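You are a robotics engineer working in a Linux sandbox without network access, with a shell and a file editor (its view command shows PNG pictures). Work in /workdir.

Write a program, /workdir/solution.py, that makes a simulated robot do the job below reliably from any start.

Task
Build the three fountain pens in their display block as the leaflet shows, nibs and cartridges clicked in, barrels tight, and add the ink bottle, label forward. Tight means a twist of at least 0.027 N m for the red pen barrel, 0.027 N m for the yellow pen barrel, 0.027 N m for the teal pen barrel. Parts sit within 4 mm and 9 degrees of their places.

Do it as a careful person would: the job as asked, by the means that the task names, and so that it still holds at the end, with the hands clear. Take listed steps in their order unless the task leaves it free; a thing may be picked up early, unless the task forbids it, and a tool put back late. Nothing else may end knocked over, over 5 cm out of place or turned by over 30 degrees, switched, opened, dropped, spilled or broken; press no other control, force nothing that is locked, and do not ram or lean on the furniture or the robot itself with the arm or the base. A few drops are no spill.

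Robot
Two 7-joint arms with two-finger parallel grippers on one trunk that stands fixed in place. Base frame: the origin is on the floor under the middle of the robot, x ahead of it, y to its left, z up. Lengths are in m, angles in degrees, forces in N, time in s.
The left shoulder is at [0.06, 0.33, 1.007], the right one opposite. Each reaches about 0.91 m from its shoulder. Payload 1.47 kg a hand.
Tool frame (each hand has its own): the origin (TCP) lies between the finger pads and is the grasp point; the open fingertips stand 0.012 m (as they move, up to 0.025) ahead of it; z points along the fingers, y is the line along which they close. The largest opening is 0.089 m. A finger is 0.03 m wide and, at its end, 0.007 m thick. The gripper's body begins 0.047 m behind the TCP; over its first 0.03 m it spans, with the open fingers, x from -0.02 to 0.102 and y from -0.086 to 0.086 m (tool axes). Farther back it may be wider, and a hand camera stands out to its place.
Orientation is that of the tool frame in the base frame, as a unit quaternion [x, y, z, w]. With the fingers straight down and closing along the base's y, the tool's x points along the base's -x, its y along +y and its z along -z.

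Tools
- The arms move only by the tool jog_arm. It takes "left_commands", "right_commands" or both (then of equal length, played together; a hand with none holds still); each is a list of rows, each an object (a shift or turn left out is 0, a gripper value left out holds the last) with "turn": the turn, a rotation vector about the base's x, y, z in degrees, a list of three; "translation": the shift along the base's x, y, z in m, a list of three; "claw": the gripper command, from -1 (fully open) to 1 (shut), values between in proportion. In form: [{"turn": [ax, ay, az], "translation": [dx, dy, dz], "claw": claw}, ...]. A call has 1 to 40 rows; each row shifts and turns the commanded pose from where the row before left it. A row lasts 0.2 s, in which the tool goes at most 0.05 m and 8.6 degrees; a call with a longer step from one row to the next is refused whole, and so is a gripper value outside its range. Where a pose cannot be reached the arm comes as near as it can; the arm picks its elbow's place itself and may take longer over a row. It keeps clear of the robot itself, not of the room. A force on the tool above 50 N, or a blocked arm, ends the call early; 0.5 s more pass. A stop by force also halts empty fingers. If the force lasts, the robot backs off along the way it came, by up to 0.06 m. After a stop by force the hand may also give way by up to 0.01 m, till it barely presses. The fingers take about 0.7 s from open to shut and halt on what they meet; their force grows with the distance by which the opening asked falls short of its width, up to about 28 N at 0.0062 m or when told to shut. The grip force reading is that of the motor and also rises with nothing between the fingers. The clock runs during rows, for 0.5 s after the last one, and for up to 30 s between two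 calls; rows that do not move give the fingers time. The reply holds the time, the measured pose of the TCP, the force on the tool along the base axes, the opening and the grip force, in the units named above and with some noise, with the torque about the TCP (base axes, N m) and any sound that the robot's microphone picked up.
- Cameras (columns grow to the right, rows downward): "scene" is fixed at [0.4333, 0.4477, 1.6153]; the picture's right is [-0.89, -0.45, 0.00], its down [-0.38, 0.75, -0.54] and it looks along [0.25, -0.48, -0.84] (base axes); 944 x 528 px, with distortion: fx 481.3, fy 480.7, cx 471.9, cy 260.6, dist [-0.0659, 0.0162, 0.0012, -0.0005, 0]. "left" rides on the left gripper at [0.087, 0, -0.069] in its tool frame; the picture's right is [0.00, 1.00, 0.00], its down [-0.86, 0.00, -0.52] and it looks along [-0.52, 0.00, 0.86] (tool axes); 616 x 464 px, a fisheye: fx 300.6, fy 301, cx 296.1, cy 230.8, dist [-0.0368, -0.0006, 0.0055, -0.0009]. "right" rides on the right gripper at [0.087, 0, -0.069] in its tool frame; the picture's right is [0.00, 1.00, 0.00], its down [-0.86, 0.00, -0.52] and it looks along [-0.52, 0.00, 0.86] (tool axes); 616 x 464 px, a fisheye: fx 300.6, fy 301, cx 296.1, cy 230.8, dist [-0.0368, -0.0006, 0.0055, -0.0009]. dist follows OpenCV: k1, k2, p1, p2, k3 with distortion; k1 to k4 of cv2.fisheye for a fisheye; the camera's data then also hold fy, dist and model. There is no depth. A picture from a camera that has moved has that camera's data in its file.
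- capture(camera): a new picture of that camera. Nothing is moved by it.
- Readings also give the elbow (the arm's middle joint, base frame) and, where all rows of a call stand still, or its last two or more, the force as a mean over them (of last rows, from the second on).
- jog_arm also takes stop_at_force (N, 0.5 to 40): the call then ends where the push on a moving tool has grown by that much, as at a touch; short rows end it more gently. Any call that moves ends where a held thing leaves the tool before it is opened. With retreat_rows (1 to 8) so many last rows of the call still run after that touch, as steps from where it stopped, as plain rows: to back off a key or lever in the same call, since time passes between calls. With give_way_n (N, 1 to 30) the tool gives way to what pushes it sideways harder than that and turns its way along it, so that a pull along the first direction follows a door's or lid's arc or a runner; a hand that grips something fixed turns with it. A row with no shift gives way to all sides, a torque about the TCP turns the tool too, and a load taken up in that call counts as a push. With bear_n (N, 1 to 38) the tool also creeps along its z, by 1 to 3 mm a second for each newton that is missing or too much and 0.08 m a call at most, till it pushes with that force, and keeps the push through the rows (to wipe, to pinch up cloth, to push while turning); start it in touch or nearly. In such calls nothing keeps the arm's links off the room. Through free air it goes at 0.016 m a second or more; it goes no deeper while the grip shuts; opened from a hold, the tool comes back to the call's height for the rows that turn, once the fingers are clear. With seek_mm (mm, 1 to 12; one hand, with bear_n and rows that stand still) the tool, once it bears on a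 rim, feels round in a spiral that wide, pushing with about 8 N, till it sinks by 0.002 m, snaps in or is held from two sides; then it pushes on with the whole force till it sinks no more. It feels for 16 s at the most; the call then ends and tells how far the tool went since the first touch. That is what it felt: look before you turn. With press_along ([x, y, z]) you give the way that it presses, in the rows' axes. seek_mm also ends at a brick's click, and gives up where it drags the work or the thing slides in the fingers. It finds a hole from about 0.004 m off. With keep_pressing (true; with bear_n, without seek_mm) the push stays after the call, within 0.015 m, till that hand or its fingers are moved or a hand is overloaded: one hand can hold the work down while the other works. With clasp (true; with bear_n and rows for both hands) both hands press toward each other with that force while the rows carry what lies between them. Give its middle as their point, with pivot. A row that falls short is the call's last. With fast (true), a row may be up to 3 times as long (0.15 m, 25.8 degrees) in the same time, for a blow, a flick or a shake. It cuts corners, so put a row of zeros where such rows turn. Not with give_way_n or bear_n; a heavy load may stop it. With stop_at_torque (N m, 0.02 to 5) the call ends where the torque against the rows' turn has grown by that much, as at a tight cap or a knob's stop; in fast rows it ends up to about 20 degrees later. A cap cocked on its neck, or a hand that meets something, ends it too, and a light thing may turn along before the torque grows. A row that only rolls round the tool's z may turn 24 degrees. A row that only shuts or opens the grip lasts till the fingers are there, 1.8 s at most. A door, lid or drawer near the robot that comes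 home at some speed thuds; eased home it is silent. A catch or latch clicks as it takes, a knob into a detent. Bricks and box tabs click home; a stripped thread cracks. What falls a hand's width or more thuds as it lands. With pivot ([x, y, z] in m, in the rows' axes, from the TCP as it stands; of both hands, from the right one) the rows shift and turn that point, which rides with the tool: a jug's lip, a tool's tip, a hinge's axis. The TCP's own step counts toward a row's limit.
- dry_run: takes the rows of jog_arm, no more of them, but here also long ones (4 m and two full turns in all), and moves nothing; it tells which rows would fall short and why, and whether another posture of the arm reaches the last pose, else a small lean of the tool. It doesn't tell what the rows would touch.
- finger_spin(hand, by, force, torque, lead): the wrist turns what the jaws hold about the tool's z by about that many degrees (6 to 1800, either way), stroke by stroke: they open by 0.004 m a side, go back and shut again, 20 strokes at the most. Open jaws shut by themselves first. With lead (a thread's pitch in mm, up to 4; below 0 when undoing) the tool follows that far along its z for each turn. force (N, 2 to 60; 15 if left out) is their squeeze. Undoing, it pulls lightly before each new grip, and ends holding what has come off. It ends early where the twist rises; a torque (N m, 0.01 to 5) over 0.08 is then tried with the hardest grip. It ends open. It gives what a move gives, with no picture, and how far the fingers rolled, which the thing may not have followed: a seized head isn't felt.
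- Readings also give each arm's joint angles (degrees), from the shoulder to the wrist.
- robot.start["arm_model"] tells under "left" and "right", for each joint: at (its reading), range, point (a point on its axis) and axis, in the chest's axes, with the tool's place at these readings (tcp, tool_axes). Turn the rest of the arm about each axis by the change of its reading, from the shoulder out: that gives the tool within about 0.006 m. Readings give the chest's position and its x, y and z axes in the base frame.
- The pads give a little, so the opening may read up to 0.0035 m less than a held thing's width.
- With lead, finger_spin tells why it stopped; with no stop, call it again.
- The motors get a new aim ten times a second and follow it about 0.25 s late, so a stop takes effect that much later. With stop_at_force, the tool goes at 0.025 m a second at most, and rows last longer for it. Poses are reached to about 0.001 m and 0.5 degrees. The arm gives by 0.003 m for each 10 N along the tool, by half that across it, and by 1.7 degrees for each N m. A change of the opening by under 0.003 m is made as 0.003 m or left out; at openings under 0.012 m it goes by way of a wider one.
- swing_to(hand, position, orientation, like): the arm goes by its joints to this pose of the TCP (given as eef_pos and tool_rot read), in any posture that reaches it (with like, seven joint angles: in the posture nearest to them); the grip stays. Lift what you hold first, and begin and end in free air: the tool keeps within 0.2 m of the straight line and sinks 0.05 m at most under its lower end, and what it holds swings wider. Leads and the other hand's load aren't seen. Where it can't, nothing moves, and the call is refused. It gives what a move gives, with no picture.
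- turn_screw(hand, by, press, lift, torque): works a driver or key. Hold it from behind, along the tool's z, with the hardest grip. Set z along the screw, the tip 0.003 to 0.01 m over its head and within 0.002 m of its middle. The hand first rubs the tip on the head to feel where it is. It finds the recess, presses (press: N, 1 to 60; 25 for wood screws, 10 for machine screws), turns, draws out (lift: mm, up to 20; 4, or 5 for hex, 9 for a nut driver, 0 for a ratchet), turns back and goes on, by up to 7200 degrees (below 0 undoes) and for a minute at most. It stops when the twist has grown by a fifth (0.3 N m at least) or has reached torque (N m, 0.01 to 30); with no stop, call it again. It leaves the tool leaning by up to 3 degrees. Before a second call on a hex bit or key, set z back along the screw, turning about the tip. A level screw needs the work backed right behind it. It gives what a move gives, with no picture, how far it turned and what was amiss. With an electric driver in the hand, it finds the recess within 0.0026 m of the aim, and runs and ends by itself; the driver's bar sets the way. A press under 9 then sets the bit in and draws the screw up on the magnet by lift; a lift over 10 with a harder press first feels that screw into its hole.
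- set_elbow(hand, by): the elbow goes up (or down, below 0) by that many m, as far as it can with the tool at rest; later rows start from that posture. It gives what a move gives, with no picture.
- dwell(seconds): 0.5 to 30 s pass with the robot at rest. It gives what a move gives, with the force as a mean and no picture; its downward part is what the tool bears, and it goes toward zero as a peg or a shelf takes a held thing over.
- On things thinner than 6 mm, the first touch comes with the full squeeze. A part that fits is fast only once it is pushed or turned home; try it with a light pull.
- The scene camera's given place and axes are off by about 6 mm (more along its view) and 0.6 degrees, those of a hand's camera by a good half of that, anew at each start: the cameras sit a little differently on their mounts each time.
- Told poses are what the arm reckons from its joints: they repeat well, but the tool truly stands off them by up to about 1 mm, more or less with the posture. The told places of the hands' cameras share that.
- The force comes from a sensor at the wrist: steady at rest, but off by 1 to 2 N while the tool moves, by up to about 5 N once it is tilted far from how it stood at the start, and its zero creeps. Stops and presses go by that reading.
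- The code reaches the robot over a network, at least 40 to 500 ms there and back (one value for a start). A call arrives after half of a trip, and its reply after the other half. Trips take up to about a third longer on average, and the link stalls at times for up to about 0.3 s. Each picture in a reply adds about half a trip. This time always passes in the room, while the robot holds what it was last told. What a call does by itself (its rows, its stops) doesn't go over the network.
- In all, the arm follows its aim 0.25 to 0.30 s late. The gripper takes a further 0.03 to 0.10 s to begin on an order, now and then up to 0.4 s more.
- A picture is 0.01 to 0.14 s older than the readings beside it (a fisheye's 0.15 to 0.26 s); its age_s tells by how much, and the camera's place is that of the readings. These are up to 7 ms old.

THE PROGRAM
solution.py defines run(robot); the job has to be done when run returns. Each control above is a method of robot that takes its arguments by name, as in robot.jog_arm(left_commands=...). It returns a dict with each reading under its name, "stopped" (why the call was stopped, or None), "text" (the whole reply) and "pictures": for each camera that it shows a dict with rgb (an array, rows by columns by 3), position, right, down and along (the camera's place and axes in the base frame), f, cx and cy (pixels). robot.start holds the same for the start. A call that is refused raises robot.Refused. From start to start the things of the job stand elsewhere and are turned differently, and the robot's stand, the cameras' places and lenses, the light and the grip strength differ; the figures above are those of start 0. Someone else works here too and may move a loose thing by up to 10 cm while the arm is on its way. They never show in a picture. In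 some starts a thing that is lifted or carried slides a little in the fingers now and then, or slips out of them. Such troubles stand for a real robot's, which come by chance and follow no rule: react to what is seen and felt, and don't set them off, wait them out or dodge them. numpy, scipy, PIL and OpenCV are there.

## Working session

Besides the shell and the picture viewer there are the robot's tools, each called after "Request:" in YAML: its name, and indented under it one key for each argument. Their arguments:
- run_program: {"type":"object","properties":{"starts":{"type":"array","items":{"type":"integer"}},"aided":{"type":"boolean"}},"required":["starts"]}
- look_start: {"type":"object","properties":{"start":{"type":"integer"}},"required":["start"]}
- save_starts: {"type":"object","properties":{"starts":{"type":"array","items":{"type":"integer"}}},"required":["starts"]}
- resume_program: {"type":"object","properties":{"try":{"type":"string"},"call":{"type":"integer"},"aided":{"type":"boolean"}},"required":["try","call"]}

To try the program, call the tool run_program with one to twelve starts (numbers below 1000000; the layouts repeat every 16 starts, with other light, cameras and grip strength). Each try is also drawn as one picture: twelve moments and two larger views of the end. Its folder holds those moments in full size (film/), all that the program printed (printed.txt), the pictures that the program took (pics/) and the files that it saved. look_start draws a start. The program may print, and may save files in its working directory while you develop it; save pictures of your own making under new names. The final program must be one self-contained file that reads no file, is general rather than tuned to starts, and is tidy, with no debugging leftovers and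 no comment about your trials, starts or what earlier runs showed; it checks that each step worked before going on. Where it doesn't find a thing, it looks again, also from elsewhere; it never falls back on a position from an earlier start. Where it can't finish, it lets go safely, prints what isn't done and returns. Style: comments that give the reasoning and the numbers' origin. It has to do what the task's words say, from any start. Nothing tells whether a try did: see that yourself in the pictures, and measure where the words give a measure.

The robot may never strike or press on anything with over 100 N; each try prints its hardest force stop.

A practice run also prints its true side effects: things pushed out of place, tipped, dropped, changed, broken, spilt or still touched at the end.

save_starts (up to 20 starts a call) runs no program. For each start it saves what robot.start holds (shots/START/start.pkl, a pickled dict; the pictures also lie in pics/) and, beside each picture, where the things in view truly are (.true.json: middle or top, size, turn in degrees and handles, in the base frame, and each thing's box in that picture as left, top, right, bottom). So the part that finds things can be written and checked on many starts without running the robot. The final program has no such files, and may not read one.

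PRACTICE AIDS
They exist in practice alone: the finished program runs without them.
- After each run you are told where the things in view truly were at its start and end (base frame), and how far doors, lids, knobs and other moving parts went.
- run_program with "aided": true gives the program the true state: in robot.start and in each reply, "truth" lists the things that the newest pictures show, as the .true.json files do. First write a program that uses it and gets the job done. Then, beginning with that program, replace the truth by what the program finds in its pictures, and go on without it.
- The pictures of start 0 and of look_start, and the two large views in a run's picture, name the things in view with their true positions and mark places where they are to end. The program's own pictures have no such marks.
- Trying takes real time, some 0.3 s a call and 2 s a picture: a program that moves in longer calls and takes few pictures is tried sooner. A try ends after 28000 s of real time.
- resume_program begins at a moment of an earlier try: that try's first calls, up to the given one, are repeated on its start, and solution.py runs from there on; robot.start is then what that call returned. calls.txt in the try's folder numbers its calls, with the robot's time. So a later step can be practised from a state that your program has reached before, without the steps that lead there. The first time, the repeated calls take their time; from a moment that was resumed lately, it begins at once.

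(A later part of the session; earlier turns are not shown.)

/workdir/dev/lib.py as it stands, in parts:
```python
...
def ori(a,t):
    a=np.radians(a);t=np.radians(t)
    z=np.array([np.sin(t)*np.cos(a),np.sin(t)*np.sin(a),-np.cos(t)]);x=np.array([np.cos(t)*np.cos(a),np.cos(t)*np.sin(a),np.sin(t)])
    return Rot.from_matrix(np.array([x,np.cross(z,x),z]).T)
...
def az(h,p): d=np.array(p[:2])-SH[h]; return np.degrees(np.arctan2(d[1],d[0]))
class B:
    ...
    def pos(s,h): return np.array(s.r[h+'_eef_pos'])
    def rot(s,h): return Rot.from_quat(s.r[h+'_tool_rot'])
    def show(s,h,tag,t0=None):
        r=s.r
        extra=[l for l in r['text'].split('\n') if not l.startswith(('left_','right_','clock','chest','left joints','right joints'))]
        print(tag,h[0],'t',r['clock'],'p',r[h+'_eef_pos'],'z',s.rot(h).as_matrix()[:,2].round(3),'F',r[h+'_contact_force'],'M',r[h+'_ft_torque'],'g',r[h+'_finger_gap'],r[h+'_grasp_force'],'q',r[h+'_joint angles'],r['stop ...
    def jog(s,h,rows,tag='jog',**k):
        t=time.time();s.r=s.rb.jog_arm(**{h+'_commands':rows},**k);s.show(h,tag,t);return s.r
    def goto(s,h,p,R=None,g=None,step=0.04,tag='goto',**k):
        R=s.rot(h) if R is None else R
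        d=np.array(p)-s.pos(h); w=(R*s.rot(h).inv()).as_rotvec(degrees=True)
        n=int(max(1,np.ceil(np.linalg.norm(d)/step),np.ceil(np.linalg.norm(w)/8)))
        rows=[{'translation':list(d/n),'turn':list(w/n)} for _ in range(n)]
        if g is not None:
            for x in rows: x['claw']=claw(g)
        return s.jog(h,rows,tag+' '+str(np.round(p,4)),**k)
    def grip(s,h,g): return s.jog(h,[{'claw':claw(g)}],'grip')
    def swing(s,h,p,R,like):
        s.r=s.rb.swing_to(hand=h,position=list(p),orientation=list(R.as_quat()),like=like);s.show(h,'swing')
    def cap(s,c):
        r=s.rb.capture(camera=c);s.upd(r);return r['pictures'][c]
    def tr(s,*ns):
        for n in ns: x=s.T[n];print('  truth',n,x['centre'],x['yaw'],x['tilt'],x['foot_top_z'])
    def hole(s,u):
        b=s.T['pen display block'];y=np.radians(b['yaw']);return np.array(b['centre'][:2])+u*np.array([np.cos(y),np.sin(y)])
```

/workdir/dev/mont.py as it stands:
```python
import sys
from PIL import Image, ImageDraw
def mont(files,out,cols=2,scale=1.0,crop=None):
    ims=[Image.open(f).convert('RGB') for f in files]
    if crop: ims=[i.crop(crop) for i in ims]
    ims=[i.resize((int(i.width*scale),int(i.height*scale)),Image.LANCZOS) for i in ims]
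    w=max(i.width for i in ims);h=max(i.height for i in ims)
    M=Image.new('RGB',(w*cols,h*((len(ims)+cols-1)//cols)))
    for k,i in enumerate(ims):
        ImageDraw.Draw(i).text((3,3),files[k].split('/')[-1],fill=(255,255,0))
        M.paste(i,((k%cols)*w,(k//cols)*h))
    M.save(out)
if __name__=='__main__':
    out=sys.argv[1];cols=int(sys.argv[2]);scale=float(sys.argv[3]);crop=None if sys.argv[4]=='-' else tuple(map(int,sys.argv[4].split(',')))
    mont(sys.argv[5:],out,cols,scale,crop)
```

Request:
run_program:
  starts: [12]
  aided: true

```text
start 12: the program ran to its end; ended at 20 s after 18 calls; force stops 0; side effects: wj pen red cap is still touched; picture: runs/003_start12/film.png
truly, at the start (base frame, m): pen display block middle [0.699, -0.007, 0.756], turned -64.0 degrees; red pen cap middle [0.765, 0.283, 0.775], turned -89.0 degrees; yellow pen cap middle [0.765, 0.223, 0.775], turned -89.0 degrees; teal pen cap middle [0.764, 0.343, 0.775], turned -89.0 degrees; square ink bottle middle [0.574, -0.195, 0.77], turned -64.0 degrees; red nib unit middle [0.704, 0.223, 0.785], turned -89.0 degrees; red ink cartridge middle [0.664, -0.343, 0.769], turned -103.0 degrees; red pen barrel middle [0.736, -0.299, 0.785], turned -103.0 degrees; yellow nib unit middle [0.702, 0.343, 0.785], turned -89.0 degrees; yellow ink cartridge middle [0.677, -0.285, 0.769], turned -103.0 degrees; yellow pen barrel middle [0.722, -0.357, 0.785], turned -103.0 degrees; teal nib unit middle [0.703, 0.283, 0.785], turned -89.0 degrees; teal ink cartridge middle [0.691, -0.227, 0.769], turned -103.0 degrees; teal pen barrel middle [0.749, -0.24, 0.785], turned -103.0 degrees; pen parts rack middle [0.706, -0.292, 0.75], turned -103.0 degrees;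 pen parts rack middle [0.736, 0.283, 0.765], turned -89.0 degrees
truly, at the end (base frame, m): pen display block middle [0.699, -0.007, 0.756], turned -64.0 degrees; red pen cap middle [0.621, 0.1, 0.882], turned -51.0 degrees; yellow pen cap middle [0.765, 0.223, 0.775], turned -89.0 degrees; teal pen cap middle [0.764, 0.343, 0.775], turned -89.0 degrees; square ink bottle middle [0.574, -0.195, 0.77], turned -64.0 degrees; red nib unit middle [0.704, 0.223, 0.785], turned -89.0 degrees; red ink cartridge middle [0.664, -0.343, 0.769], turned -103.0 degrees; red pen barrel middle [0.736, -0.299, 0.785], turned -103.0 degrees; yellow nib unit middle [0.702, 0.343, 0.785], turned -89.0 degrees; yellow ink cartridge middle [0.677, -0.285, 0.769], turned -103.0 degrees; yellow pen barrel middle [0.722, -0.357, 0.785], turned -103.0 degrees; teal nib unit middle [0.703, 0.283, 0.785], turned -89.0 degrees; teal ink cartridge middle [0.691, -0.227, 0.769], turned -103.0 degrees; teal pen barrel middle [0.749, -0.24, 0.785], turned -103.0 degrees; pen parts rack middle [0.736, 0.283, 0.765], turned -89.0 degrees; pen parts rack middle [0.706, -0.292, 0.75], turned -103.0 degrees
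swing l t 3.6 p [0.5999, 0.2503, 0.9495] z [ 0.564 -0.101 -0.82 ] F [-0.1, -0.2, 0.0] M [0.03, -0.01, -0.03] g 0.0887 0.0 q [12.7, -0.8, -4.0, 136.7, 4.6, 9.3, -5.5]   
swing r t 7.2 p [0.6, -0.2507, 0.9501] z [ 0.563  0.105 -0.819] F [-0.3, -0.2, 0.0] M [-0.01, -0.04, 0.0] g 0.0887 0.1 q [-18.1, -1.0, 27.0, 136.7, 7.8, 9.3, -8.1]   
[0.6595 0.0739] -23.13073734302256 -48.13073734302256
goto [0.765 0.283 0.86 ] l t 9.5 p [0.7649, 0.2826, 0.8605] z [ 0.387 -0.426 -0.818] F [-0.3, 0.2, 0.3] M [0.0, 0.0, -0.04] g 0.0403 0.0 q [-10.5, 40.1, 11.9, 88.0, 34.9, 34.3, -76.8]   real 2.1
goto [0.765 0.283 0.812] l t 10.7 p [0.7649, 0.2837, 0.8125] z [ 0.38  -0.428 -0.82 ] F [-0.1, 0.1, 0.3] M [-0.01, -0.01, -0.04] g 0.0403 0.0 q [-11.5, 45.2, 13.6, 87.7, 35.9, 30.3, -80.9]   real 1.3
grip l t 12.1 p [0.7647, 0.2839, 0.8121] z [ 0.379 -0.427 -0.821] F [-0.3, 0.0, 0.2] M [-0.01, -0.02, -0.03] g 0.0168 27.6 q [-11.4, 45.2, 13.5, 87.7, 35.9, 30.3, -80.8]   real 2.4
goto [0.765 0.283 0.88 ] l t 14.1 p [0.7654, 0.2826, 0.8807] z [ 0.38  -0.43  -0.819] F [-0.1, -0.2, 0.0] M [0.0, 0.0, -0.03] g 0.0168 27.9 q [-10.8, 38.5, 12.0, 87.2, 33.5, 36.5, -74.9]   real 3.8
goto [0.62 0.1  0.92] l t 16.9 p [0.6208, 0.1008, 0.9191] z [ 0.566 -0.094 -0.819] F [-0.1, -0.1, -0.1] M [0.01, 0.0, -0.04] g 0.0168 27.5 q [59.7, 16.1, -37.2, 124.5, -0.3, 8.8, 16.7]   real 5.6
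goto [ 0.62 -0.03  0.86] r t 19.9 p [0.6208, -0.0299, 0.8605] z [ 0.007  0.865 -0.501] F [-0.4, 0.3, 0.5] M [-0.1, -0.04, -0.07] g 0.0887 0.1 q [-17.0, 42.2, 37.6, 101.0, 54.0, 44.1, -120.3]   real 6.1
```

```bash
cd /workdir; P=runs/003_start12/pics; ls $P/*.png; python3 dev/mont.py /tmp/a.png 3 1.0 - $(ls $P/*left.png | sed -n '2,4p;5p;7p') $(ls $P/*right.png | sed -n '3p')
```

```text
runs/003_start12/pics/000_left.png
runs/003_start12/pics/000_right.png
runs/003_start12/pics/000_scene.png
runs/003_start12/pics/004_left.png
runs/003_start12/pics/005_right.png
runs/003_start12/pics/006_scene.png
runs/003_start12/pics/008_left.png
runs/003_start12/pics/010_left.png
runs/003_start12/pics/012_left.png
runs/003_start12/pics/015_left.png
runs/003_start12/pics/017_left.png
runs/003_start12/pics/020_right.png
runs/003_start12/pics/021_scene.png
```

View /tmp/a.png

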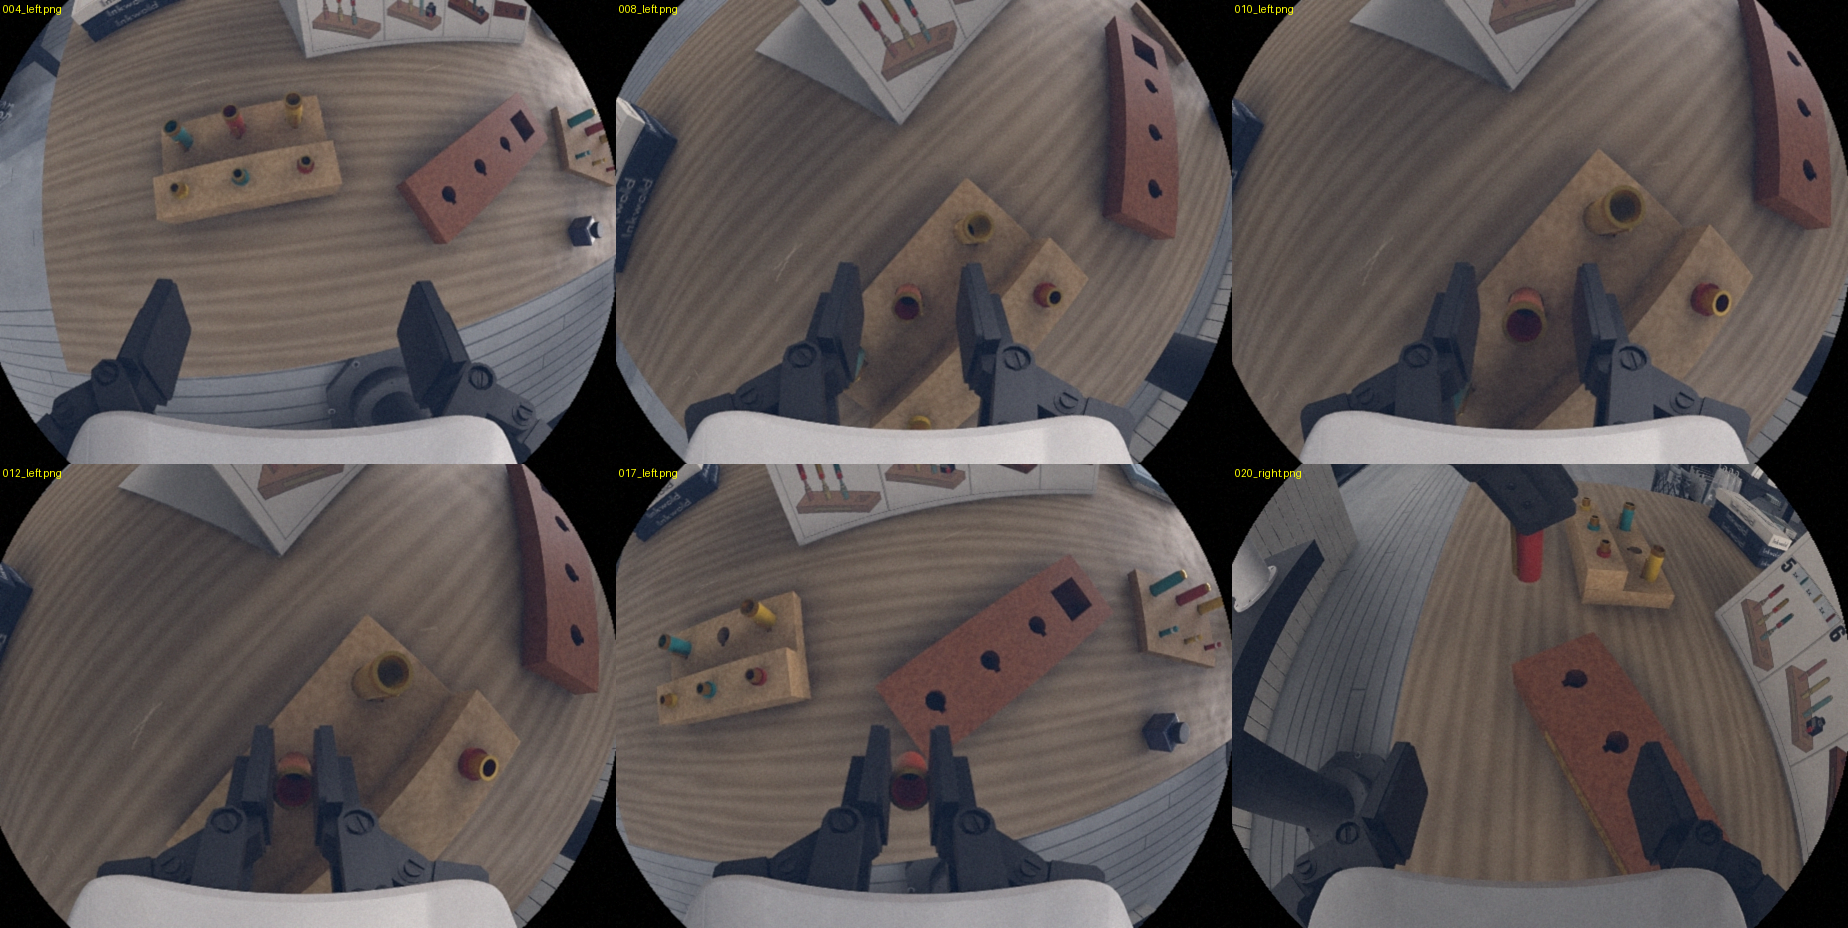

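```bash
cd /workdir; cat > /tmp/e.py <<'EOF'
def run(robot):
    b=B(robot)
    b.cap('scene')
    b.goto('right',[0.62,-0.02,0.90],ori(80,100),0.0888)
    b.cap('right')
    b.goto('right',[0.6,-0.25,0.95],ori(10,35))
    b.cap('right');b.cap('left')
    H=b.hole(-0.09);ah=az('left',H)
    R=ori(ah,35)
    b.goto('left',[*H,0.86],R)
    for i in range(3): b.jog('left',[{}],'zero')
    for i in range(3): b.goto('left',[*H,0.86],R)
    for d in (0.0003,0.0003,0.0003,-0.0003,-0.0003,-0.0003): b.jog('left',[{'translation':[d,0,0]}],'x %g'%d)
    b.goto('left',[*H,0.845],R); b.cap('left');b.tr('red pen cap','pen display block')
    b.goto('left',[*H,0.825],R,step=0.004,stop_at_force=6); b.cap('left');b.tr('red pen cap','pen display block')
    b.goto('left',[*H,0.805],R,step=0.004,stop_at_force=6); b.cap('left');b.tr('red pen cap','pen display block')
    b.grip('left',0.035)
    b.goto('left',[*H,0.88],R);b.cap('left');b.tr('red pen cap','pen display block')
EOF
cat dev/lib.py /tmp/e.py > solution.py
```

```text
(no output)
```

Request:
resume_program:
  try: "003_start12"
  call: 18
  aided: true

```text
start 12: the program ran to its end; ended at 45 s after 28 calls; force stops 0; side effects: none; picture: runs/004_start12/film.png
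truly, at the start (base frame, m): pen display block middle [0.699, -0.007, 0.756], turned -64.0 degrees; red pen cap middle [0.765, 0.283, 0.775], turned -89.0 degrees; yellow pen cap middle [0.765, 0.223, 0.775], turned -89.0 degrees; teal pen cap middle [0.764, 0.343, 0.775], turned -89.0 degrees; square ink bottle middle [0.574, -0.195, 0.77], turned -64.0 degrees; red nib unit middle [0.704, 0.223, 0.785], turned -89.0 degrees; red ink cartridge middle [0.664, -0.343, 0.769], turned -103.0 degrees; red pen barrel middle [0.736, -0.299, 0.785], turned -103.0 degrees; yellow nib unit middle [0.702, 0.343, 0.785], turned -89.0 degrees; yellow ink cartridge middle [0.677, -0.285, 0.769], turned -103.0 degrees; yellow pen barrel middle [0.722, -0.357, 0.785], turned -103.0 degrees; teal nib unit middle [0.703, 0.283, 0.785], turned -89.0 degrees; teal ink cartridge middle [0.691, -0.227, 0.769], turned -103.0 degrees; teal pen barrel middle [0.749, -0.24, 0.785], turned -103.0 degrees; pen parts rack middle [0.706, -0.292, 0.75], turned -103.0 degrees; pen parts rack middle [0.736, 0.283, 0.765], turned -89.0 degrees
truly, at the end (base frame, m): pen display block middle [0.699, -0.007, 0.756], turned -64.0 degrees; red pen cap middle [0.658, 0.073, 0.781], turned -65.0 degrees; yellow pen cap middle [0.765, 0.223, 0.775], turned -89.0 degrees; teal pen cap middle [0.764, 0.343, 0.775], turned -89.0 degrees; square ink bottle middle [0.574, -0.195, 0.77], turned -64.0 degrees; red nib unit middle [0.704, 0.223, 0.785], turned -89.0 degrees; red ink cartridge middle [0.664, -0.343, 0.769], turned -103.0 degrees; red pen barrel middle [0.736, -0.299, 0.785], turned -103.0 degrees; yellow nib unit middle [0.702, 0.343, 0.785], turned -89.0 degrees; yellow ink cartridge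 middle [0.677, -0.285, 0.769], turned -103.0 degrees; yellow pen barrel middle [0.722, -0.357, 0.785], turned -103.0 degrees; teal nib unit middle [0.703, 0.283, 0.785], turned -89.0 degrees; teal ink cartridge middle [0.691, -0.227, 0.769], turned -103.0 degrees; teal pen barrel middle [0.749, -0.24, 0.785], turned -103.0 degrees; pen parts rack middle [0.706, -0.292, 0.75], turned -103.0 degrees; pen parts rack middle [0.736, 0.283, 0.765], turned -89.0 degrees
05] z [ 0.53  -0.23  -0.816] F [-0.2, 0.0, -0.2] M [-0.01, -0.02, -0.05] g 0.0168 27.3 q [27.5, 26.9, -3.0, 116.0, 13.7, 2.0, -11.8]   real 2.0
x -0.0003 l t 38.0 p [0.659, 0.0746, 0.8605] z [ 0.53  -0.23  -0.816] F [-0.1, -0.1, -0.2] M [0.0, -0.01, -0.04] g 0.0168 28.1 q [27.5, 26.9, -3.0, 115.9, 13.7, 2.0, -11.8]   real 1.1
goto [0.6595 0.0739 0.845 ] l t 38.9 p [0.6598, 0.0736, 0.8445] z [ 0.525 -0.224 -0.821] F [-0.2, -0.1, 0.1] M [0.0, -0.01, -0.04] g 0.0168 27.7 q [27.9, 29.1, -3.2, 115.3, 13.8, 0.9, -11.2]   real 0.9
  truth red pen cap [0.66, 0.072, 0.807] -64.0 0 [0.776, 0.838]
  truth pen display block [0.699, -0.007, 0.756] -64.0 0 [0.74, 0.772]
goto [0.6595 0.0739 0.825 ] l t 40.7 p [0.6596, 0.074, 0.8361] z [ 0.525 -0.224 -0.821] F [-0.6, 0.2, 0.3] M [0.03, -0.02, -0.03] g 0.0165 27.6 q [27.1, 30.1, -2.4, 115.4, 13.9, -0.3, -11.5] stopped in row 5 (left hand): the force on the tool changed by as much as was asked; the commanded pose now lies on the row's line, as far along as the tool got ["stopped in row 5 (left hand): the force on the tool changed by as much as was asked; the commanded pose now lies on the row's line, as far along as the tool got"] real 3.2
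  truth red pen cap [0.66, 0.073, 0.799] -64.0 0 [0.768, 0.83]
  truth pen display block [0.699, -0.007, 0.756] -64.0 0 [0.74, 0.772]
goto [0.6595 0.0739 0.805 ] l t 42.1 p [0.6595, 0.0741, 0.8358] z [ 0.527 -0.224 -0.82 ] F [-0.2, 0.0, -0.1] M [-0.02, -0.02, -0.05] g 0.0165 28.0 q [27.1, 30.1, -2.4, 115.4, 13.8, -0.4, -11.4] stopped in row 3 (left hand): the force on the tool changed by as much as was asked; the commanded pose now lies on the row's line, as far along as the tool got ["stopped in row 3 (left hand): the force on the tool changed by as much as was asked; the commanded pose now lies on the row's line, as far along as the tool got"] real 2.5
  truth red pen cap [0.659, 0.073, 0.798] -64.0 0 [0.767, 0.829]
  truth pen display block [0.699, -0.007, 0.756] -64.0 0 [0.74, 0.772]
grip l t 43.5 p [0.6594, 0.0744, 0.8352] z [ 0.532 -0.226 -0.816] F [0.0, 0.1, -0.2] M [-0.03, 0.0, -0.06] g 0.0348 0.1 q [26.8, 30.2, -1.9, 115.8, 13.9, -1.3, -11.6]   real 1.0
goto [0.6595 0.0739 0.88  ] l t 44.5 p [0.6598, 0.0742, 0.88] z [ 0.525 -0.221 -0.822] F [0.0, -0.3, 0.0] M [0.01, 0.01, -0.04] g 0.0348 0.1 q [30.2, 24.7, -6.2, 115.1, 12.1, 5.7, -9.9]   real 0.6
  truth red pen cap [0.658, 0.073, 0.781] -65.0 0 [0.75, 0.812]
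  truth pen display block [0.699, -0.007, 0.756] -64.0 0 [0.74, 0.772]
```

```bash
cd /workdir; R=runs/004_start12; cut -c1-150 $R/printed.txt | head -16; P=$R/pics; ls $P/*.png; tail -3 $R/calls.txt;  python3 dev/mont.py /tmp/a.png 1 2.2 - $(ls $P/*right.png | tail -2 | head -1)
```

```text
goto [ 0.62 -0.02  0.9 ] r t 22.2 p [0.6201, -0.02, 0.9008] z [0.173 0.969 0.178] F [-0.5, -0.4, 0.8] M [-0.18, 0.0, -0.07] g 0.0887 0.1 q [-33.9, 62.
goto [ 0.6  -0.25  0.95] r t 25.4 p [0.5988, -0.251, 0.949] z [ 0.562  0.106 -0.82 ] F [0.1, 0.1, 0.2] M [-0.04, 0.01, 0.0] g 0.0887 0.0 q [-48.8, 37.
goto [0.6595 0.0739 0.86  ] l t 27.6 p [0.6586, 0.0734, 0.8609] z [ 0.531 -0.227 -0.816] F [-0.2, 0.2, 0.0] M [-0.04, -0.01, -0.06] g 0.0168 28.1 q [2
zero l t 28.5 p [0.6586, 0.0733, 0.8609] z [ 0.531 -0.227 -0.816] F [-0.2, 0.3, 0.0] M [-0.04, -0.02, -0.06] g 0.0168 27.6 q [28.8, 26.9, -4.2, 115.9,
zero l t 29.3 p [0.6586, 0.0733, 0.8609] z [ 0.531 -0.227 -0.816] F [-0.2, 0.3, 0.1] M [-0.03, -0.01, -0.06] g 0.0168 27.9 q [28.8, 26.9, -4.2, 115.9,
zero l t 30.2 p [0.6586, 0.0733, 0.8609] z [ 0.531 -0.227 -0.816] F [-0.2, 0.3, 0.0] M [-0.04, -0.01, -0.07] g 0.0168 28.1 q [28.8, 26.9, -4.2, 115.9,
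goto [0.6595 0.0739 0.86  ] l t 31.0 p [0.6595, 0.0743, 0.8596] z [ 0.525 -0.224 -0.821] F [-0.1, 0.0, 0.0] M [-0.01, 0.0, -0.05] g 0.0168 27.6 q [28.
goto [0.6595 0.0739 0.86  ] l t 31.9 p [0.66, 0.0726, 0.8596] z [ 0.525 -0.224 -0.821] F [0.0, 0.0, -0.1] M [-0.02, 0.0, -0.05] g 0.0168 27.9 q [29.1,
goto [0.6595 0.0739 0.86  ] l t 32.7 p [0.6591, 0.0742, 0.8609] z [ 0.528 -0.232 -0.817] F [0.1, 0.2, -0.2] M [-0.04, -0.01, -0.07] g 0.0168 27.6 q [2
x 0.0003 l t 33.6 p [0.6591, 0.0744, 0.8605] z [ 0.53  -0.23  -0.816] F [0.0, 0.1, -0.2] M [-0.03, 0.0, -0.07] g 0.0168 27.4 q [27.5, 26.9, -3.0, 115.
x 0.0003 l t 34.4 p [0.6591, 0.0744, 0.8606] z [ 0.53  -0.23  -0.816] F [0.0, 0.2, -0.3] M [-0.04, -0.01, -0.07] g 0.0168 28.0 q [27.5, 26.9, -3.0, 11
x 0.0003 l t 35.3 p [0.6603, 0.0743, 0.8606] z [ 0.53  -0.23  -0.816] F [-0.3, 0.1, -0.3] M [-0.03, -0.04, -0.06] g 0.0168 27.7 q [27.5, 27.0, -3.1, 1
x -0.0003 l t 36.2 p [0.6602, 0.0743, 0.8606] z [ 0.53  -0.23  -0.816] F [-0.2, 0.2, -0.2] M [-0.03, -0.03, -0.05] g 0.0168 27.9 q [27.5, 27.0, -3.1, 
x -0.0003 l t 37.0 p [0.6589, 0.0746, 0.8605] z [ 0.53  -0.23  -0.816] F [-0.2, 0.0, -0.2] M [-0.01, -0.02, -0.05] g 0.0168 27.3 q [27.5, 26.9, -3.0, 
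x -0.0003 l t 38.0 p [0.659, 0.0746, 0.8605] z [ 0.53  -0.23  -0.816] F [-0.1, -0.1, -0.2] M [0.0, -0.01, -0.04] g 0.0168 28.1 q [27.5, 26.9, -3.0, 11
goto [0.6595 0.0739 0.845 ] l t 38.9 p [0.6598, 0.0736, 0.8445] z [ 0.525 -0.224 -0.821] F [-0.2, -0.1, 0.1] M [0.0, -0.01, -0.04] g 0.0168 27.7 q [27
runs/004_start12/pics/022_scene.png
runs/004_start12/pics/023_scene.png
runs/004_start12/pics/025_right.png
runs/004_start12/pics/028_right.png
runs/004_start12/pics/029_left.png
runs/004_start12/pics/046_left.png
runs/004_start12/pics/048_left.png
runs/004_start12/pics/051_left.png
runs/004_start12/pics/054_left.png
44 43.5 s jog_arm
45 44.5 s jog_arm
46 44.8 s capture
```

View /tmp/a.png

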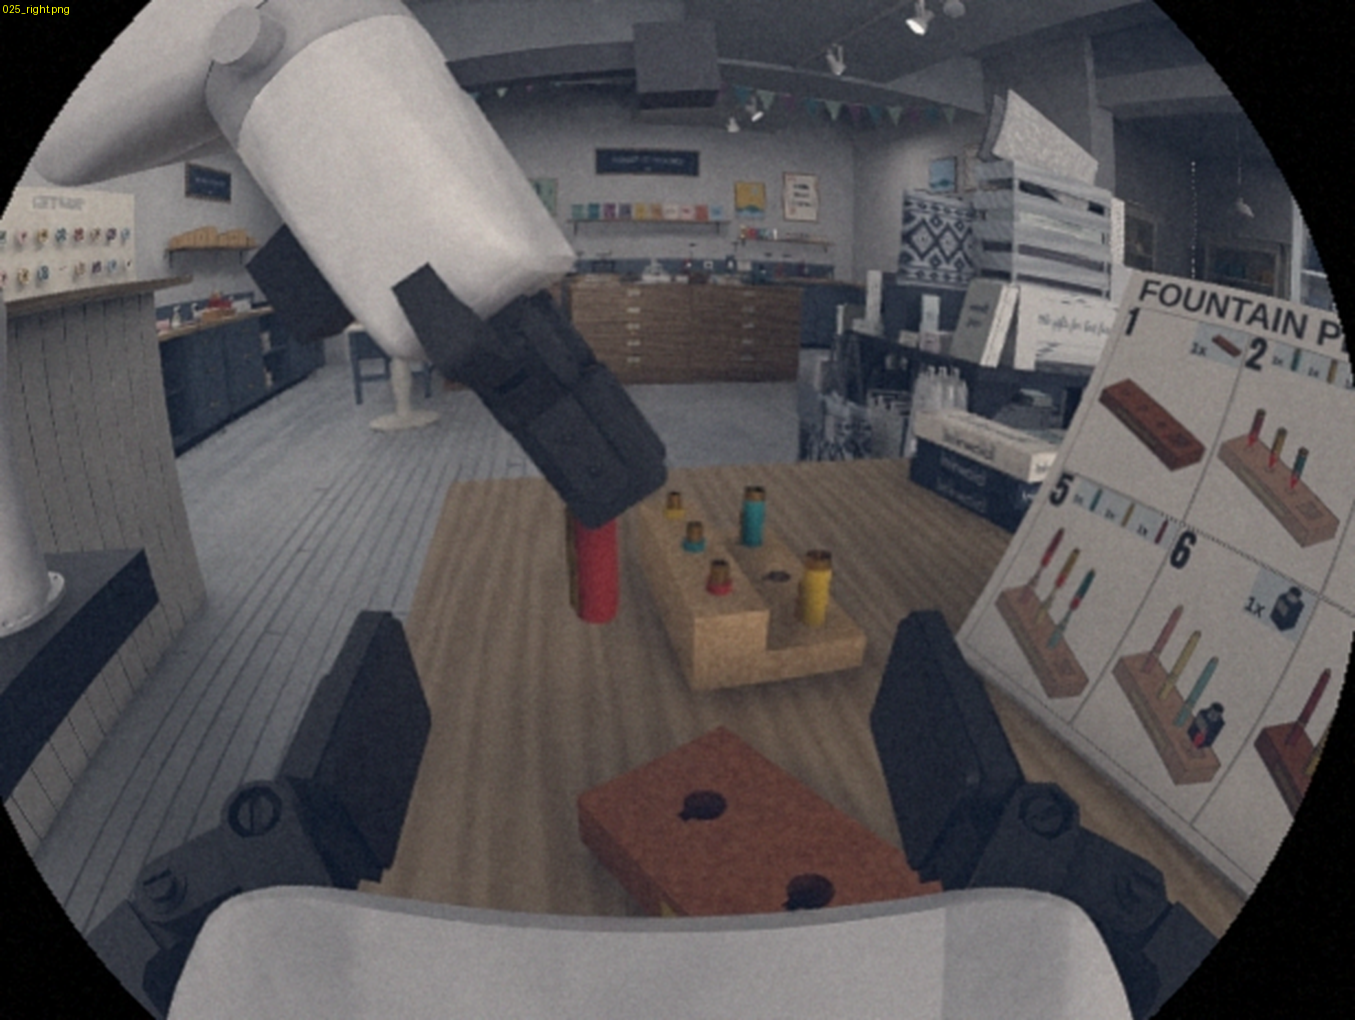

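```bash
cd /workdir; python3 - <<'EOF'
s=open('dev/lib.py').read()
s=s.replace("""r[h+'_joint angles'],r['stopped'] or '',extra or ''""","""np.round(r[h+'_joint angles']).astype(int),extra or r['stopped'] or ''""")
s=s.replace("""        d=np.array(p)-s.pos(h); w=(R*s.rot(h).inv()).as_rotvec(degrees=True)
""","""        p0,R0=s.cmd.get(h) or (s.pos(h),s.rot(h))
        d=np.array(p)-p0; w=(R*R0.inv()).as_rotvec(degrees=True)
""")
s=s.replace("R=s.rot(h) if R is None else R","R=(s.cmd.get(h) or (0,s.rot(h)))[1] if R is None else R")
s=s.replace("""        return s.jog(h,rows,tag+' '+str(np.round(p,4)),**k)
""","""        r=s.jog(h,rows,tag+' '+str(np.round(p,4)),**k)
        s.cmd[h]=(np.array(p,float),R)
        if r['stopped'] or set(k)-{'stop_at_force'}: s.cmd[h]=(s.pos(h),R)
        return r
""")
s=s.replace("s.T={};","s.T={};s.cmd={};").replace("like=like);s.show(h,'swing')","like=like);s.show(h,'swing');s.cmd[h]=(np.array(p,float),R)")
open('dev/lib.py','w').write(s)
EOF
cat > /tmp/e.py <<'EOF'
def run(robot):
    b=B(robot)
    b.cap('scene');b.cap('left')
    H=b.hole(-0.09);ah=az('left',H)
    R=ori(ah,35)
    print('probe table')
    b.goto('left',[0.6,0.13,0.88],R,0)
    b.goto('left',[0.6,0.13,0.78],R)
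    b.goto('left',[0.6,0.13,0.76],R,step=0.002,stop_at_force=3)
    b.goto('left',[0.6,0.13,0.78],ori(ah,0))
    b.goto('left',[0.6,0.13,0.76],ori(ah,0),step=0.002,stop_at_force=3)
    b.goto('left',[0.6,0.13,0.88],R,0.03)
    C=np.array(b.T['red nib unit']['centre'][:2])
    b.goto('left',[*C,0.85],R);b.cap('left')
    b.goto('left',[*C,0.826],R,step=0.01,stop_at_force=5)
    b.grip('left',0);b.cap('left')
    b.goto('left',[*C,0.88],R,step=0.015);b.cap('left');b.tr('red nib unit')
    b.goto('left',[*H,0.885],R);b.cap('left');b.tr('red nib unit')
    b.goto('right',[H[0]-0.03,H[1]-0.1,0.85],ori(70,90),0.0888)
    b.cap('right')
    b.goto('left',[*H,0.80],R,step=0.004,stop_at_force=4);b.cap('right');b.tr('red nib unit','red pen cap','pen display block')
    b.jog('left',[{}]*5,'bear 10',bear_n=10,press_along=[0,0,-1]);b.cap('right');b.tr('red nib unit','red pen cap','pen display block')
    b.jog('left',[{}]*5,'bear 20',bear_n=20,press_along=[0,0,-1]);b.cap('right');b.tr('red nib unit','red pen cap','pen display block')
EOF
cat dev/lib.py /tmp/e.py > solution.py
```

```text
(no output)
```

Request:
resume_program:
  try: "004_start12"
  call: 46
  aided: true

```text
start 12: the program ran to its end; ended at 77 s after 25 calls; force stops 0; side effects: wj pen red nib is still touched; picture: runs/005_start12/film.png
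truly, at the start (base frame, m): pen display block middle [0.699, -0.007, 0.756], turned -64.0 degrees; red pen cap middle [0.765, 0.283, 0.775], turned -89.0 degrees; yellow pen cap middle [0.765, 0.223, 0.775], turned -89.0 degrees; teal pen cap middle [0.764, 0.343, 0.775], turned -89.0 degrees; square ink bottle middle [0.574, -0.195, 0.77], turned -64.0 degrees; red nib unit middle [0.704, 0.223, 0.785], turned -89.0 degrees; red ink cartridge middle [0.664, -0.343, 0.769], turned -103.0 degrees; red pen barrel middle [0.736, -0.299, 0.785], turned -103.0 degrees; yellow nib unit middle [0.702, 0.343, 0.785], turned -89.0 degrees; yellow ink cartridge middle [0.677, -0.285, 0.769], turned -103.0 degrees; yellow pen barrel middle [0.722, -0.357, 0.785], turned -103.0 degrees; teal nib unit middle [0.703, 0.283, 0.785], turned -89.0 degrees; teal ink cartridge middle [0.691, -0.227, 0.769], turned -103.0 degrees; teal pen barrel middle [0.749, -0.24, 0.785], turned -103.0 degrees; pen parts rack middle [0.706, -0.292, 0.75], turned -103.0 degrees; pen parts rack middle [0.736, 0.283, 0.765], turned -89.0 degrees
truly, at the end (base frame, m): pen display block middle [0.699, -0.007, 0.756], turned -64.0 degrees; red pen cap middle [0.66, 0.073, 0.781], turned -66.0 degrees; yellow pen cap middle [0.765, 0.223, 0.775], turned -89.0 degrees; teal pen cap middle [0.764, 0.343, 0.775], turned -89.0 degrees; square ink bottle middle [0.574, -0.195, 0.77], turned -64.0 degrees; red nib unit middle [0.663, 0.073, 0.807], turned -91.0 degrees; red ink cartridge middle [0.664, -0.343, 0.769], turned -103.0 degrees; red pen barrel middle [0.736, -0.299, 0.785], turned -103.0 degrees; yellow nib unit middle [0.702, 0.343, 0.785], turned -89.0 degrees; yellow ink cartridge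 middle [0.677, -0.285, 0.769], turned -103.0 degrees; yellow pen barrel middle [0.722, -0.357, 0.785], turned -103.0 degrees; teal nib unit middle [0.703, 0.283, 0.785], turned -89.0 degrees; teal ink cartridge middle [0.691, -0.227, 0.769], turned -103.0 degrees; teal pen barrel middle [0.749, -0.24, 0.785], turned -103.0 degrees; pen parts rack middle [0.736, 0.283, 0.765], turned -89.0 degrees; pen parts rack middle [0.706, -0.292, 0.75], turned -103.0 degrees
l t 59.0 p [0.7041, 0.2223, 0.8503] z [ 0.526 -0.227 -0.819] F [-0.2, 0.2, 0.0] M [-0.03, -0.03, -0.06] g 0.0299 0.1 q [ -2  29  13 113  27   5 -41]  real 2.9
goto [0.704 0.223 0.826] l t 61.5 p [0.7044, 0.223, 0.826] z [ 0.526 -0.227 -0.819] F [-0.1, -0.1, 0.0] M [0.0, -0.01, -0.04] g 0.0299 0.0 q [ -3  32  16 113  28   2 -43]  real 2.4
grip l t 62.8 p [0.7045, 0.223, 0.8262] z [ 0.526 -0.227 -0.819] F [0.0, -0.1, 0.4] M [0.0, -0.01, -0.04] g 0.0107 27.2 q [ -3  32  16 113  28   2 -43]  real 2.0
goto [0.704 0.223 0.88 ] l t 64.5 p [0.7044, 0.2235, 0.8809] z [ 0.526 -0.227 -0.819] F [-0.2, 0.2, -0.2] M [-0.03, -0.03, -0.05] g 0.0107 28.2 q [  0  25  11 113  25   9 -38]  real 3.2
  truth red nib unit [0.704, 0.224, 0.84] -90.0 1 [0.819, 0.862]
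goto [0.6595 0.0739 0.885 ] l t 67.0 p [0.6605, 0.0752, 0.8858] z [ 0.526 -0.227 -0.819] F [-0.1, 0.0, -0.1] M [0.0, -0.01, -0.04] g 0.0107 27.7 q [ 31  24  -7 115  14   6 -11]  real 2.8
  truth red nib unit [0.66, 0.075, 0.845] -90.0 1 [0.823, 0.867]
goto [ 0.6295 -0.0261  0.85  ] r t 69.8 p [0.63, -0.0263, 0.8512] z [ 0.346  0.938 -0.002] F [-0.8, 0.2, 0.7] M [-0.15, 0.0, -0.14] g 0.0887 0.1 q [ -51  105   80  116   10    4 -117]  real 2.7
goto [0.6595 0.0739 0.8   ] l t 73.0 p [0.6609, 0.0745, 0.8492] z [ 0.526 -0.227 -0.819] F [-0.6, 0.0, 1.0] M [-0.04, -0.06, -0.05] g 0.0107 28.0 q [ 28  29  -3 115  15   1 -13] ["stopped in row 12 (left hand): the force on the tool changed by as much as was asked; the commanded pose now lies on the row's line, as far along as the tool got"] real 3.3
  truth red nib unit [0.66, 0.075, 0.809] -90.0 0 [0.787, 0.83]
  truth red pen cap [0.659, 0.074, 0.781] -65.0 1 [0.75, 0.812]
  truth pen display block [0.699, -0.007, 0.756] -64.0 0 [0.74, 0.772]
bear 10 l t 74.8 p [0.6622, 0.074, 0.8489] z [ 0.533 -0.23  -0.814] F [-1.1, 0.2, 9.4] M [-0.01, 0.04, -0.05] g 0.0107 27.6 q [ 28  29  -3 115  16   0 -13]  real 3.5
  truth red nib unit [0.662, 0.074, 0.808] -90.0 1 [0.787, 0.83]
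  truth red pen cap [0.659, 0.073, 0.781] -65.0 2 [0.749, 0.812]
  truth pen display block [0.699, -0.007, 0.756] -64.0 0 [0.74, 0.772]
bear 20 l t 76.7 p [0.6647, 0.0731, 0.847] z [ 0.544 -0.235 -0.806] F [-1.2, 0.1, 18.3] M [0.02, 0.01, -0.02] g 0.0107 28.2 q [ 27  30  -2 115  16  -1 -13] ['heard: snap'] real 3.2
  truth red nib unit [0.663, 0.073, 0.807] -91.0 5 [0.785, 0.829]
  truth red pen cap [0.66, 0.073, 0.781] -66.0 4 [0.749, 0.813]
  truth pen display block [0.699, -0.007, 0.756] -64.0 0 [0.74, 0.772]
```

```bash
cd /workdir; R=$(ls -d runs/* | tail -1); cut -c1-420 $R/printed.txt | head -14; P=$R/pics; tail -1 $R/calls.txt;  python3 dev/mont.py /tmp/a.png 2 2.5 150,30,450,300 $(ls $P/*right.png | tail -4)
```

```text
probe table
goto [0.6  0.13 0.88] l t 46.6 p [0.6, 0.1302, 0.8798] z [ 0.531 -0.227 -0.816] F [0.0, -0.1, 0.0] M [0.0, -0.01, -0.04] g 0.0 22.6 q [ 19  13   4 133  18  -1 -18]  real 1.5
goto [0.6  0.13 0.78] l t 48.0 p [0.5999, 0.1298, 0.7797] z [ 0.531 -0.227 -0.816] F [-0.3, 0.0, 0.0] M [-0.01, -0.03, -0.05] g 0.0 22.8 q [ 10  30  14 132  17 -17 -21]  real 0.9
goto [0.6  0.13 0.76] l t 50.5 p [0.5998, 0.1298, 0.7677] z [ 0.53  -0.226 -0.817] F [-0.3, 0.2, 0.4] M [-0.02, -0.01, -0.05] g 0.0 22.4 q [  9  32  14 131  16 -18 -21] ["stopped in row 9 (left hand): the force on the tool changed by as much as was asked; the commanded pose now lies on the row's line, as far along as the tool got"] real 1.3
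goto [0.6  0.13 0.78] l t 52.1 p [0.5992, 0.1305, 0.7799] z [-0.003 -0.004 -1.   ] F [-0.4, 0.1, 0.4] M [0.0, -0.04, 0.0] g 0.0 22.7 q [ 31  34 -12 102  10  44 -10]  real 2.1
goto [0.6  0.13 0.76] l t 55.1 p [0.5997, 0.13, 0.7634] z [-0.003 -0.004 -1.   ] F [-0.1, 0.1, 0.6] M [-0.01, 0.03, 0.01] g 0.0 22.4 q [ 31  36 -12 102  11  42 -10] ["stopped in row 11 (left hand): the force on the tool changed by as much as was asked; the commanded pose now lies on the row's line, as far along as the tool got"] real 1.9
goto [0.6  0.13 0.88] l t 56.7 p [0.6002, 0.1296, 0.8804] z [ 0.527 -0.232 -0.818] F [-0.3, -0.2, 0.0] M [0.01, -0.04, -0.04] g 0.0299 0.0 q [ 22  13   2 132  25   0 -24]  real 0.9
goto [0.704 0.223 0.85 ] l t 59.0 p [0.7041, 0.2223, 0.8503] z [ 0.526 -0.227 -0.819] F [-0.2, 0.2, 0.0] M [-0.03, -0.03, -0.06] g 0.0299 0.1 q [ -2  29  13 113  27   5 -41]  real 2.9
goto [0.704 0.223 0.826] l t 61.5 p [0.7044, 0.223, 0.826] z [ 0.526 -0.227 -0.819] F [-0.1, -0.1, 0.0] M [0.0, -0.01, -0.04] g 0.0299 0.0 q [ -3  32  16 113  28   2 -43]  real 2.4
grip l t 62.8 p [0.7045, 0.223, 0.8262] z [ 0.526 -0.227 -0.819] F [0.0, -0.1, 0.4] M [0.0, -0.01, -0.04] g 0.0107 27.2 q [ -3  32  16 113  28   2 -43]  real 2.0
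goto [0.704 0.223 0.88 ] l t 64.5 p [0.7044, 0.2235, 0.8809] z [ 0.526 -0.227 -0.819] F [-0.2, 0.2, -0.2] M [-0.03, -0.03, -0.05] g 0.0107 28.2 q [  0  25  11 113  25   9 -38]  real 3.2
  truth red nib unit [0.704, 0.224, 0.84] -90.0 1 [0.819, 0.862]
goto [0.6595 0.0739 0.885 ] l t 67.0 p [0.6605, 0.0752, 0.8858] z [ 0.526 -0.227 -0.819] F [-0.1, 0.0, -0.1] M [0.0, -0.01, -0.04] g 0.0107 27.7 q [ 31  24  -7 115  14   6 -11]  real 2.8
  truth red nib unit [0.66, 0.075, 0.845] -90.0 1 [0.823, 0.867]
71 76.8 s capture
```

View /tmp/a.png

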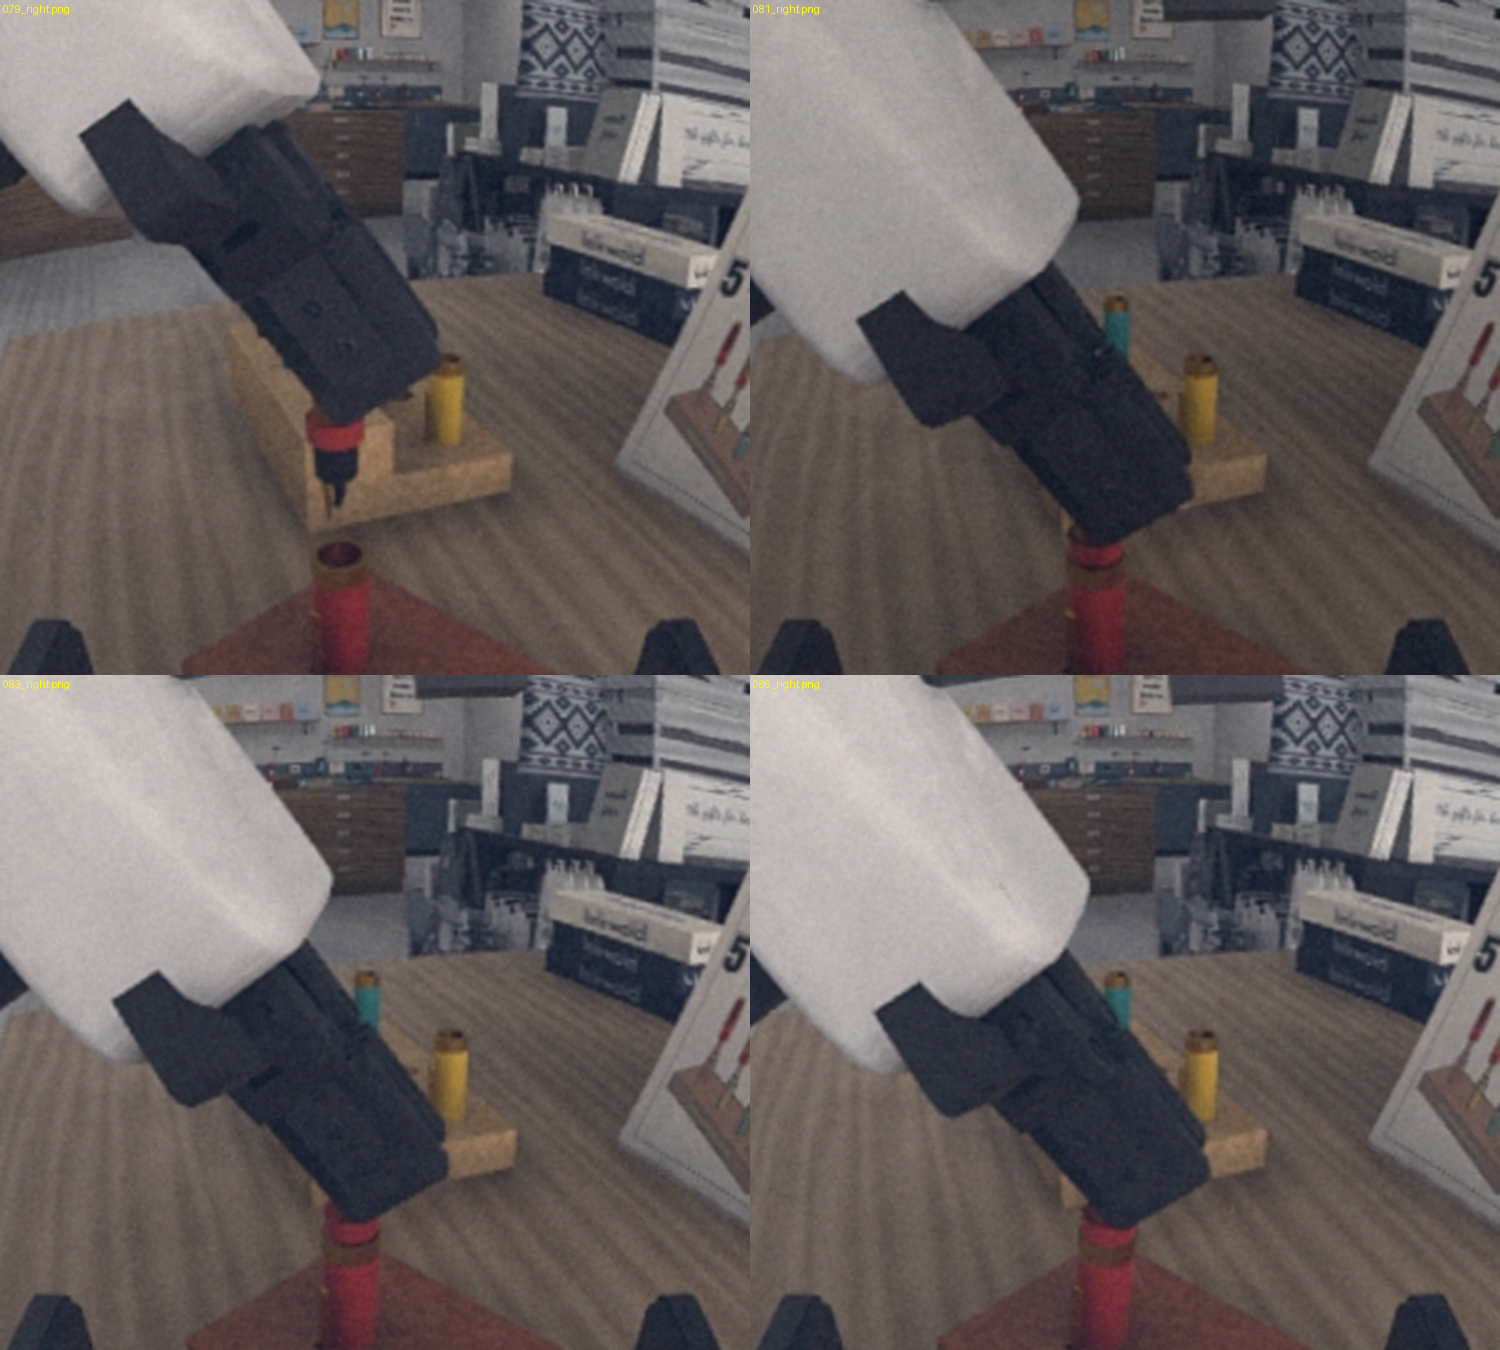

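```bash
cd /workdir; cat > /tmp/e.py <<'EOF'
def run(robot):
    b=B(robot)
    b.cap('scene');b.cap('left')
    H=b.hole(-0.09);ah=az('left',H)
    R=ori(ah,35)
    b.goto('left',[*H,0.8475],R)
    b.grip('left',0.035)
    b.goto('left',[*H,0.90],R);b.cap('left');b.tr('red nib unit','red pen cap')
    b.goto('right',[0.62,-0.2,0.92],ori(30,35),0.03)
    b.goto('left',[H[0]-0.02,H[1]+0.12,0.87],ori(-80,85),0.0888)
    ah=az('right',H);R=ori(ah,35)
    b.cap('right')
    C=np.array(b.T['red ink cartridge']['centre'][:2]);Rc=ori(0,35)
    b.goto('right',[*C,0.88],Rc);b.cap('right')
    b.goto('right',[*C,0.806],Rc);b.cap('right')
    b.grip('right',0);b.cap('right')
    b.goto('right',[*C,0.90],Rc);b.cap('right');b.tr('red ink cartridge')
    b.goto('right',[*H,0.90],R);b.cap('right');b.cap('left');b.tr('red ink cartridge','red nib unit')
    b.goto('right',[*H,0.84],R,step=0.004,stop_at_force=3);b.cap('left');b.tr('red ink cartridge','red nib unit')
    for f in (6,10,14,18):
        r=b.jog('right',[{}]*3,'bear %d'%f,bear_n=f,press_along=[0,0,-1]);b.cap('left');b.tr('red ink cartridge','red nib unit')
        if 'heard' in r['text']: break
EOF
cat dev/lib.py /tmp/e.py > solution.py
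```

```text
(no output)
```

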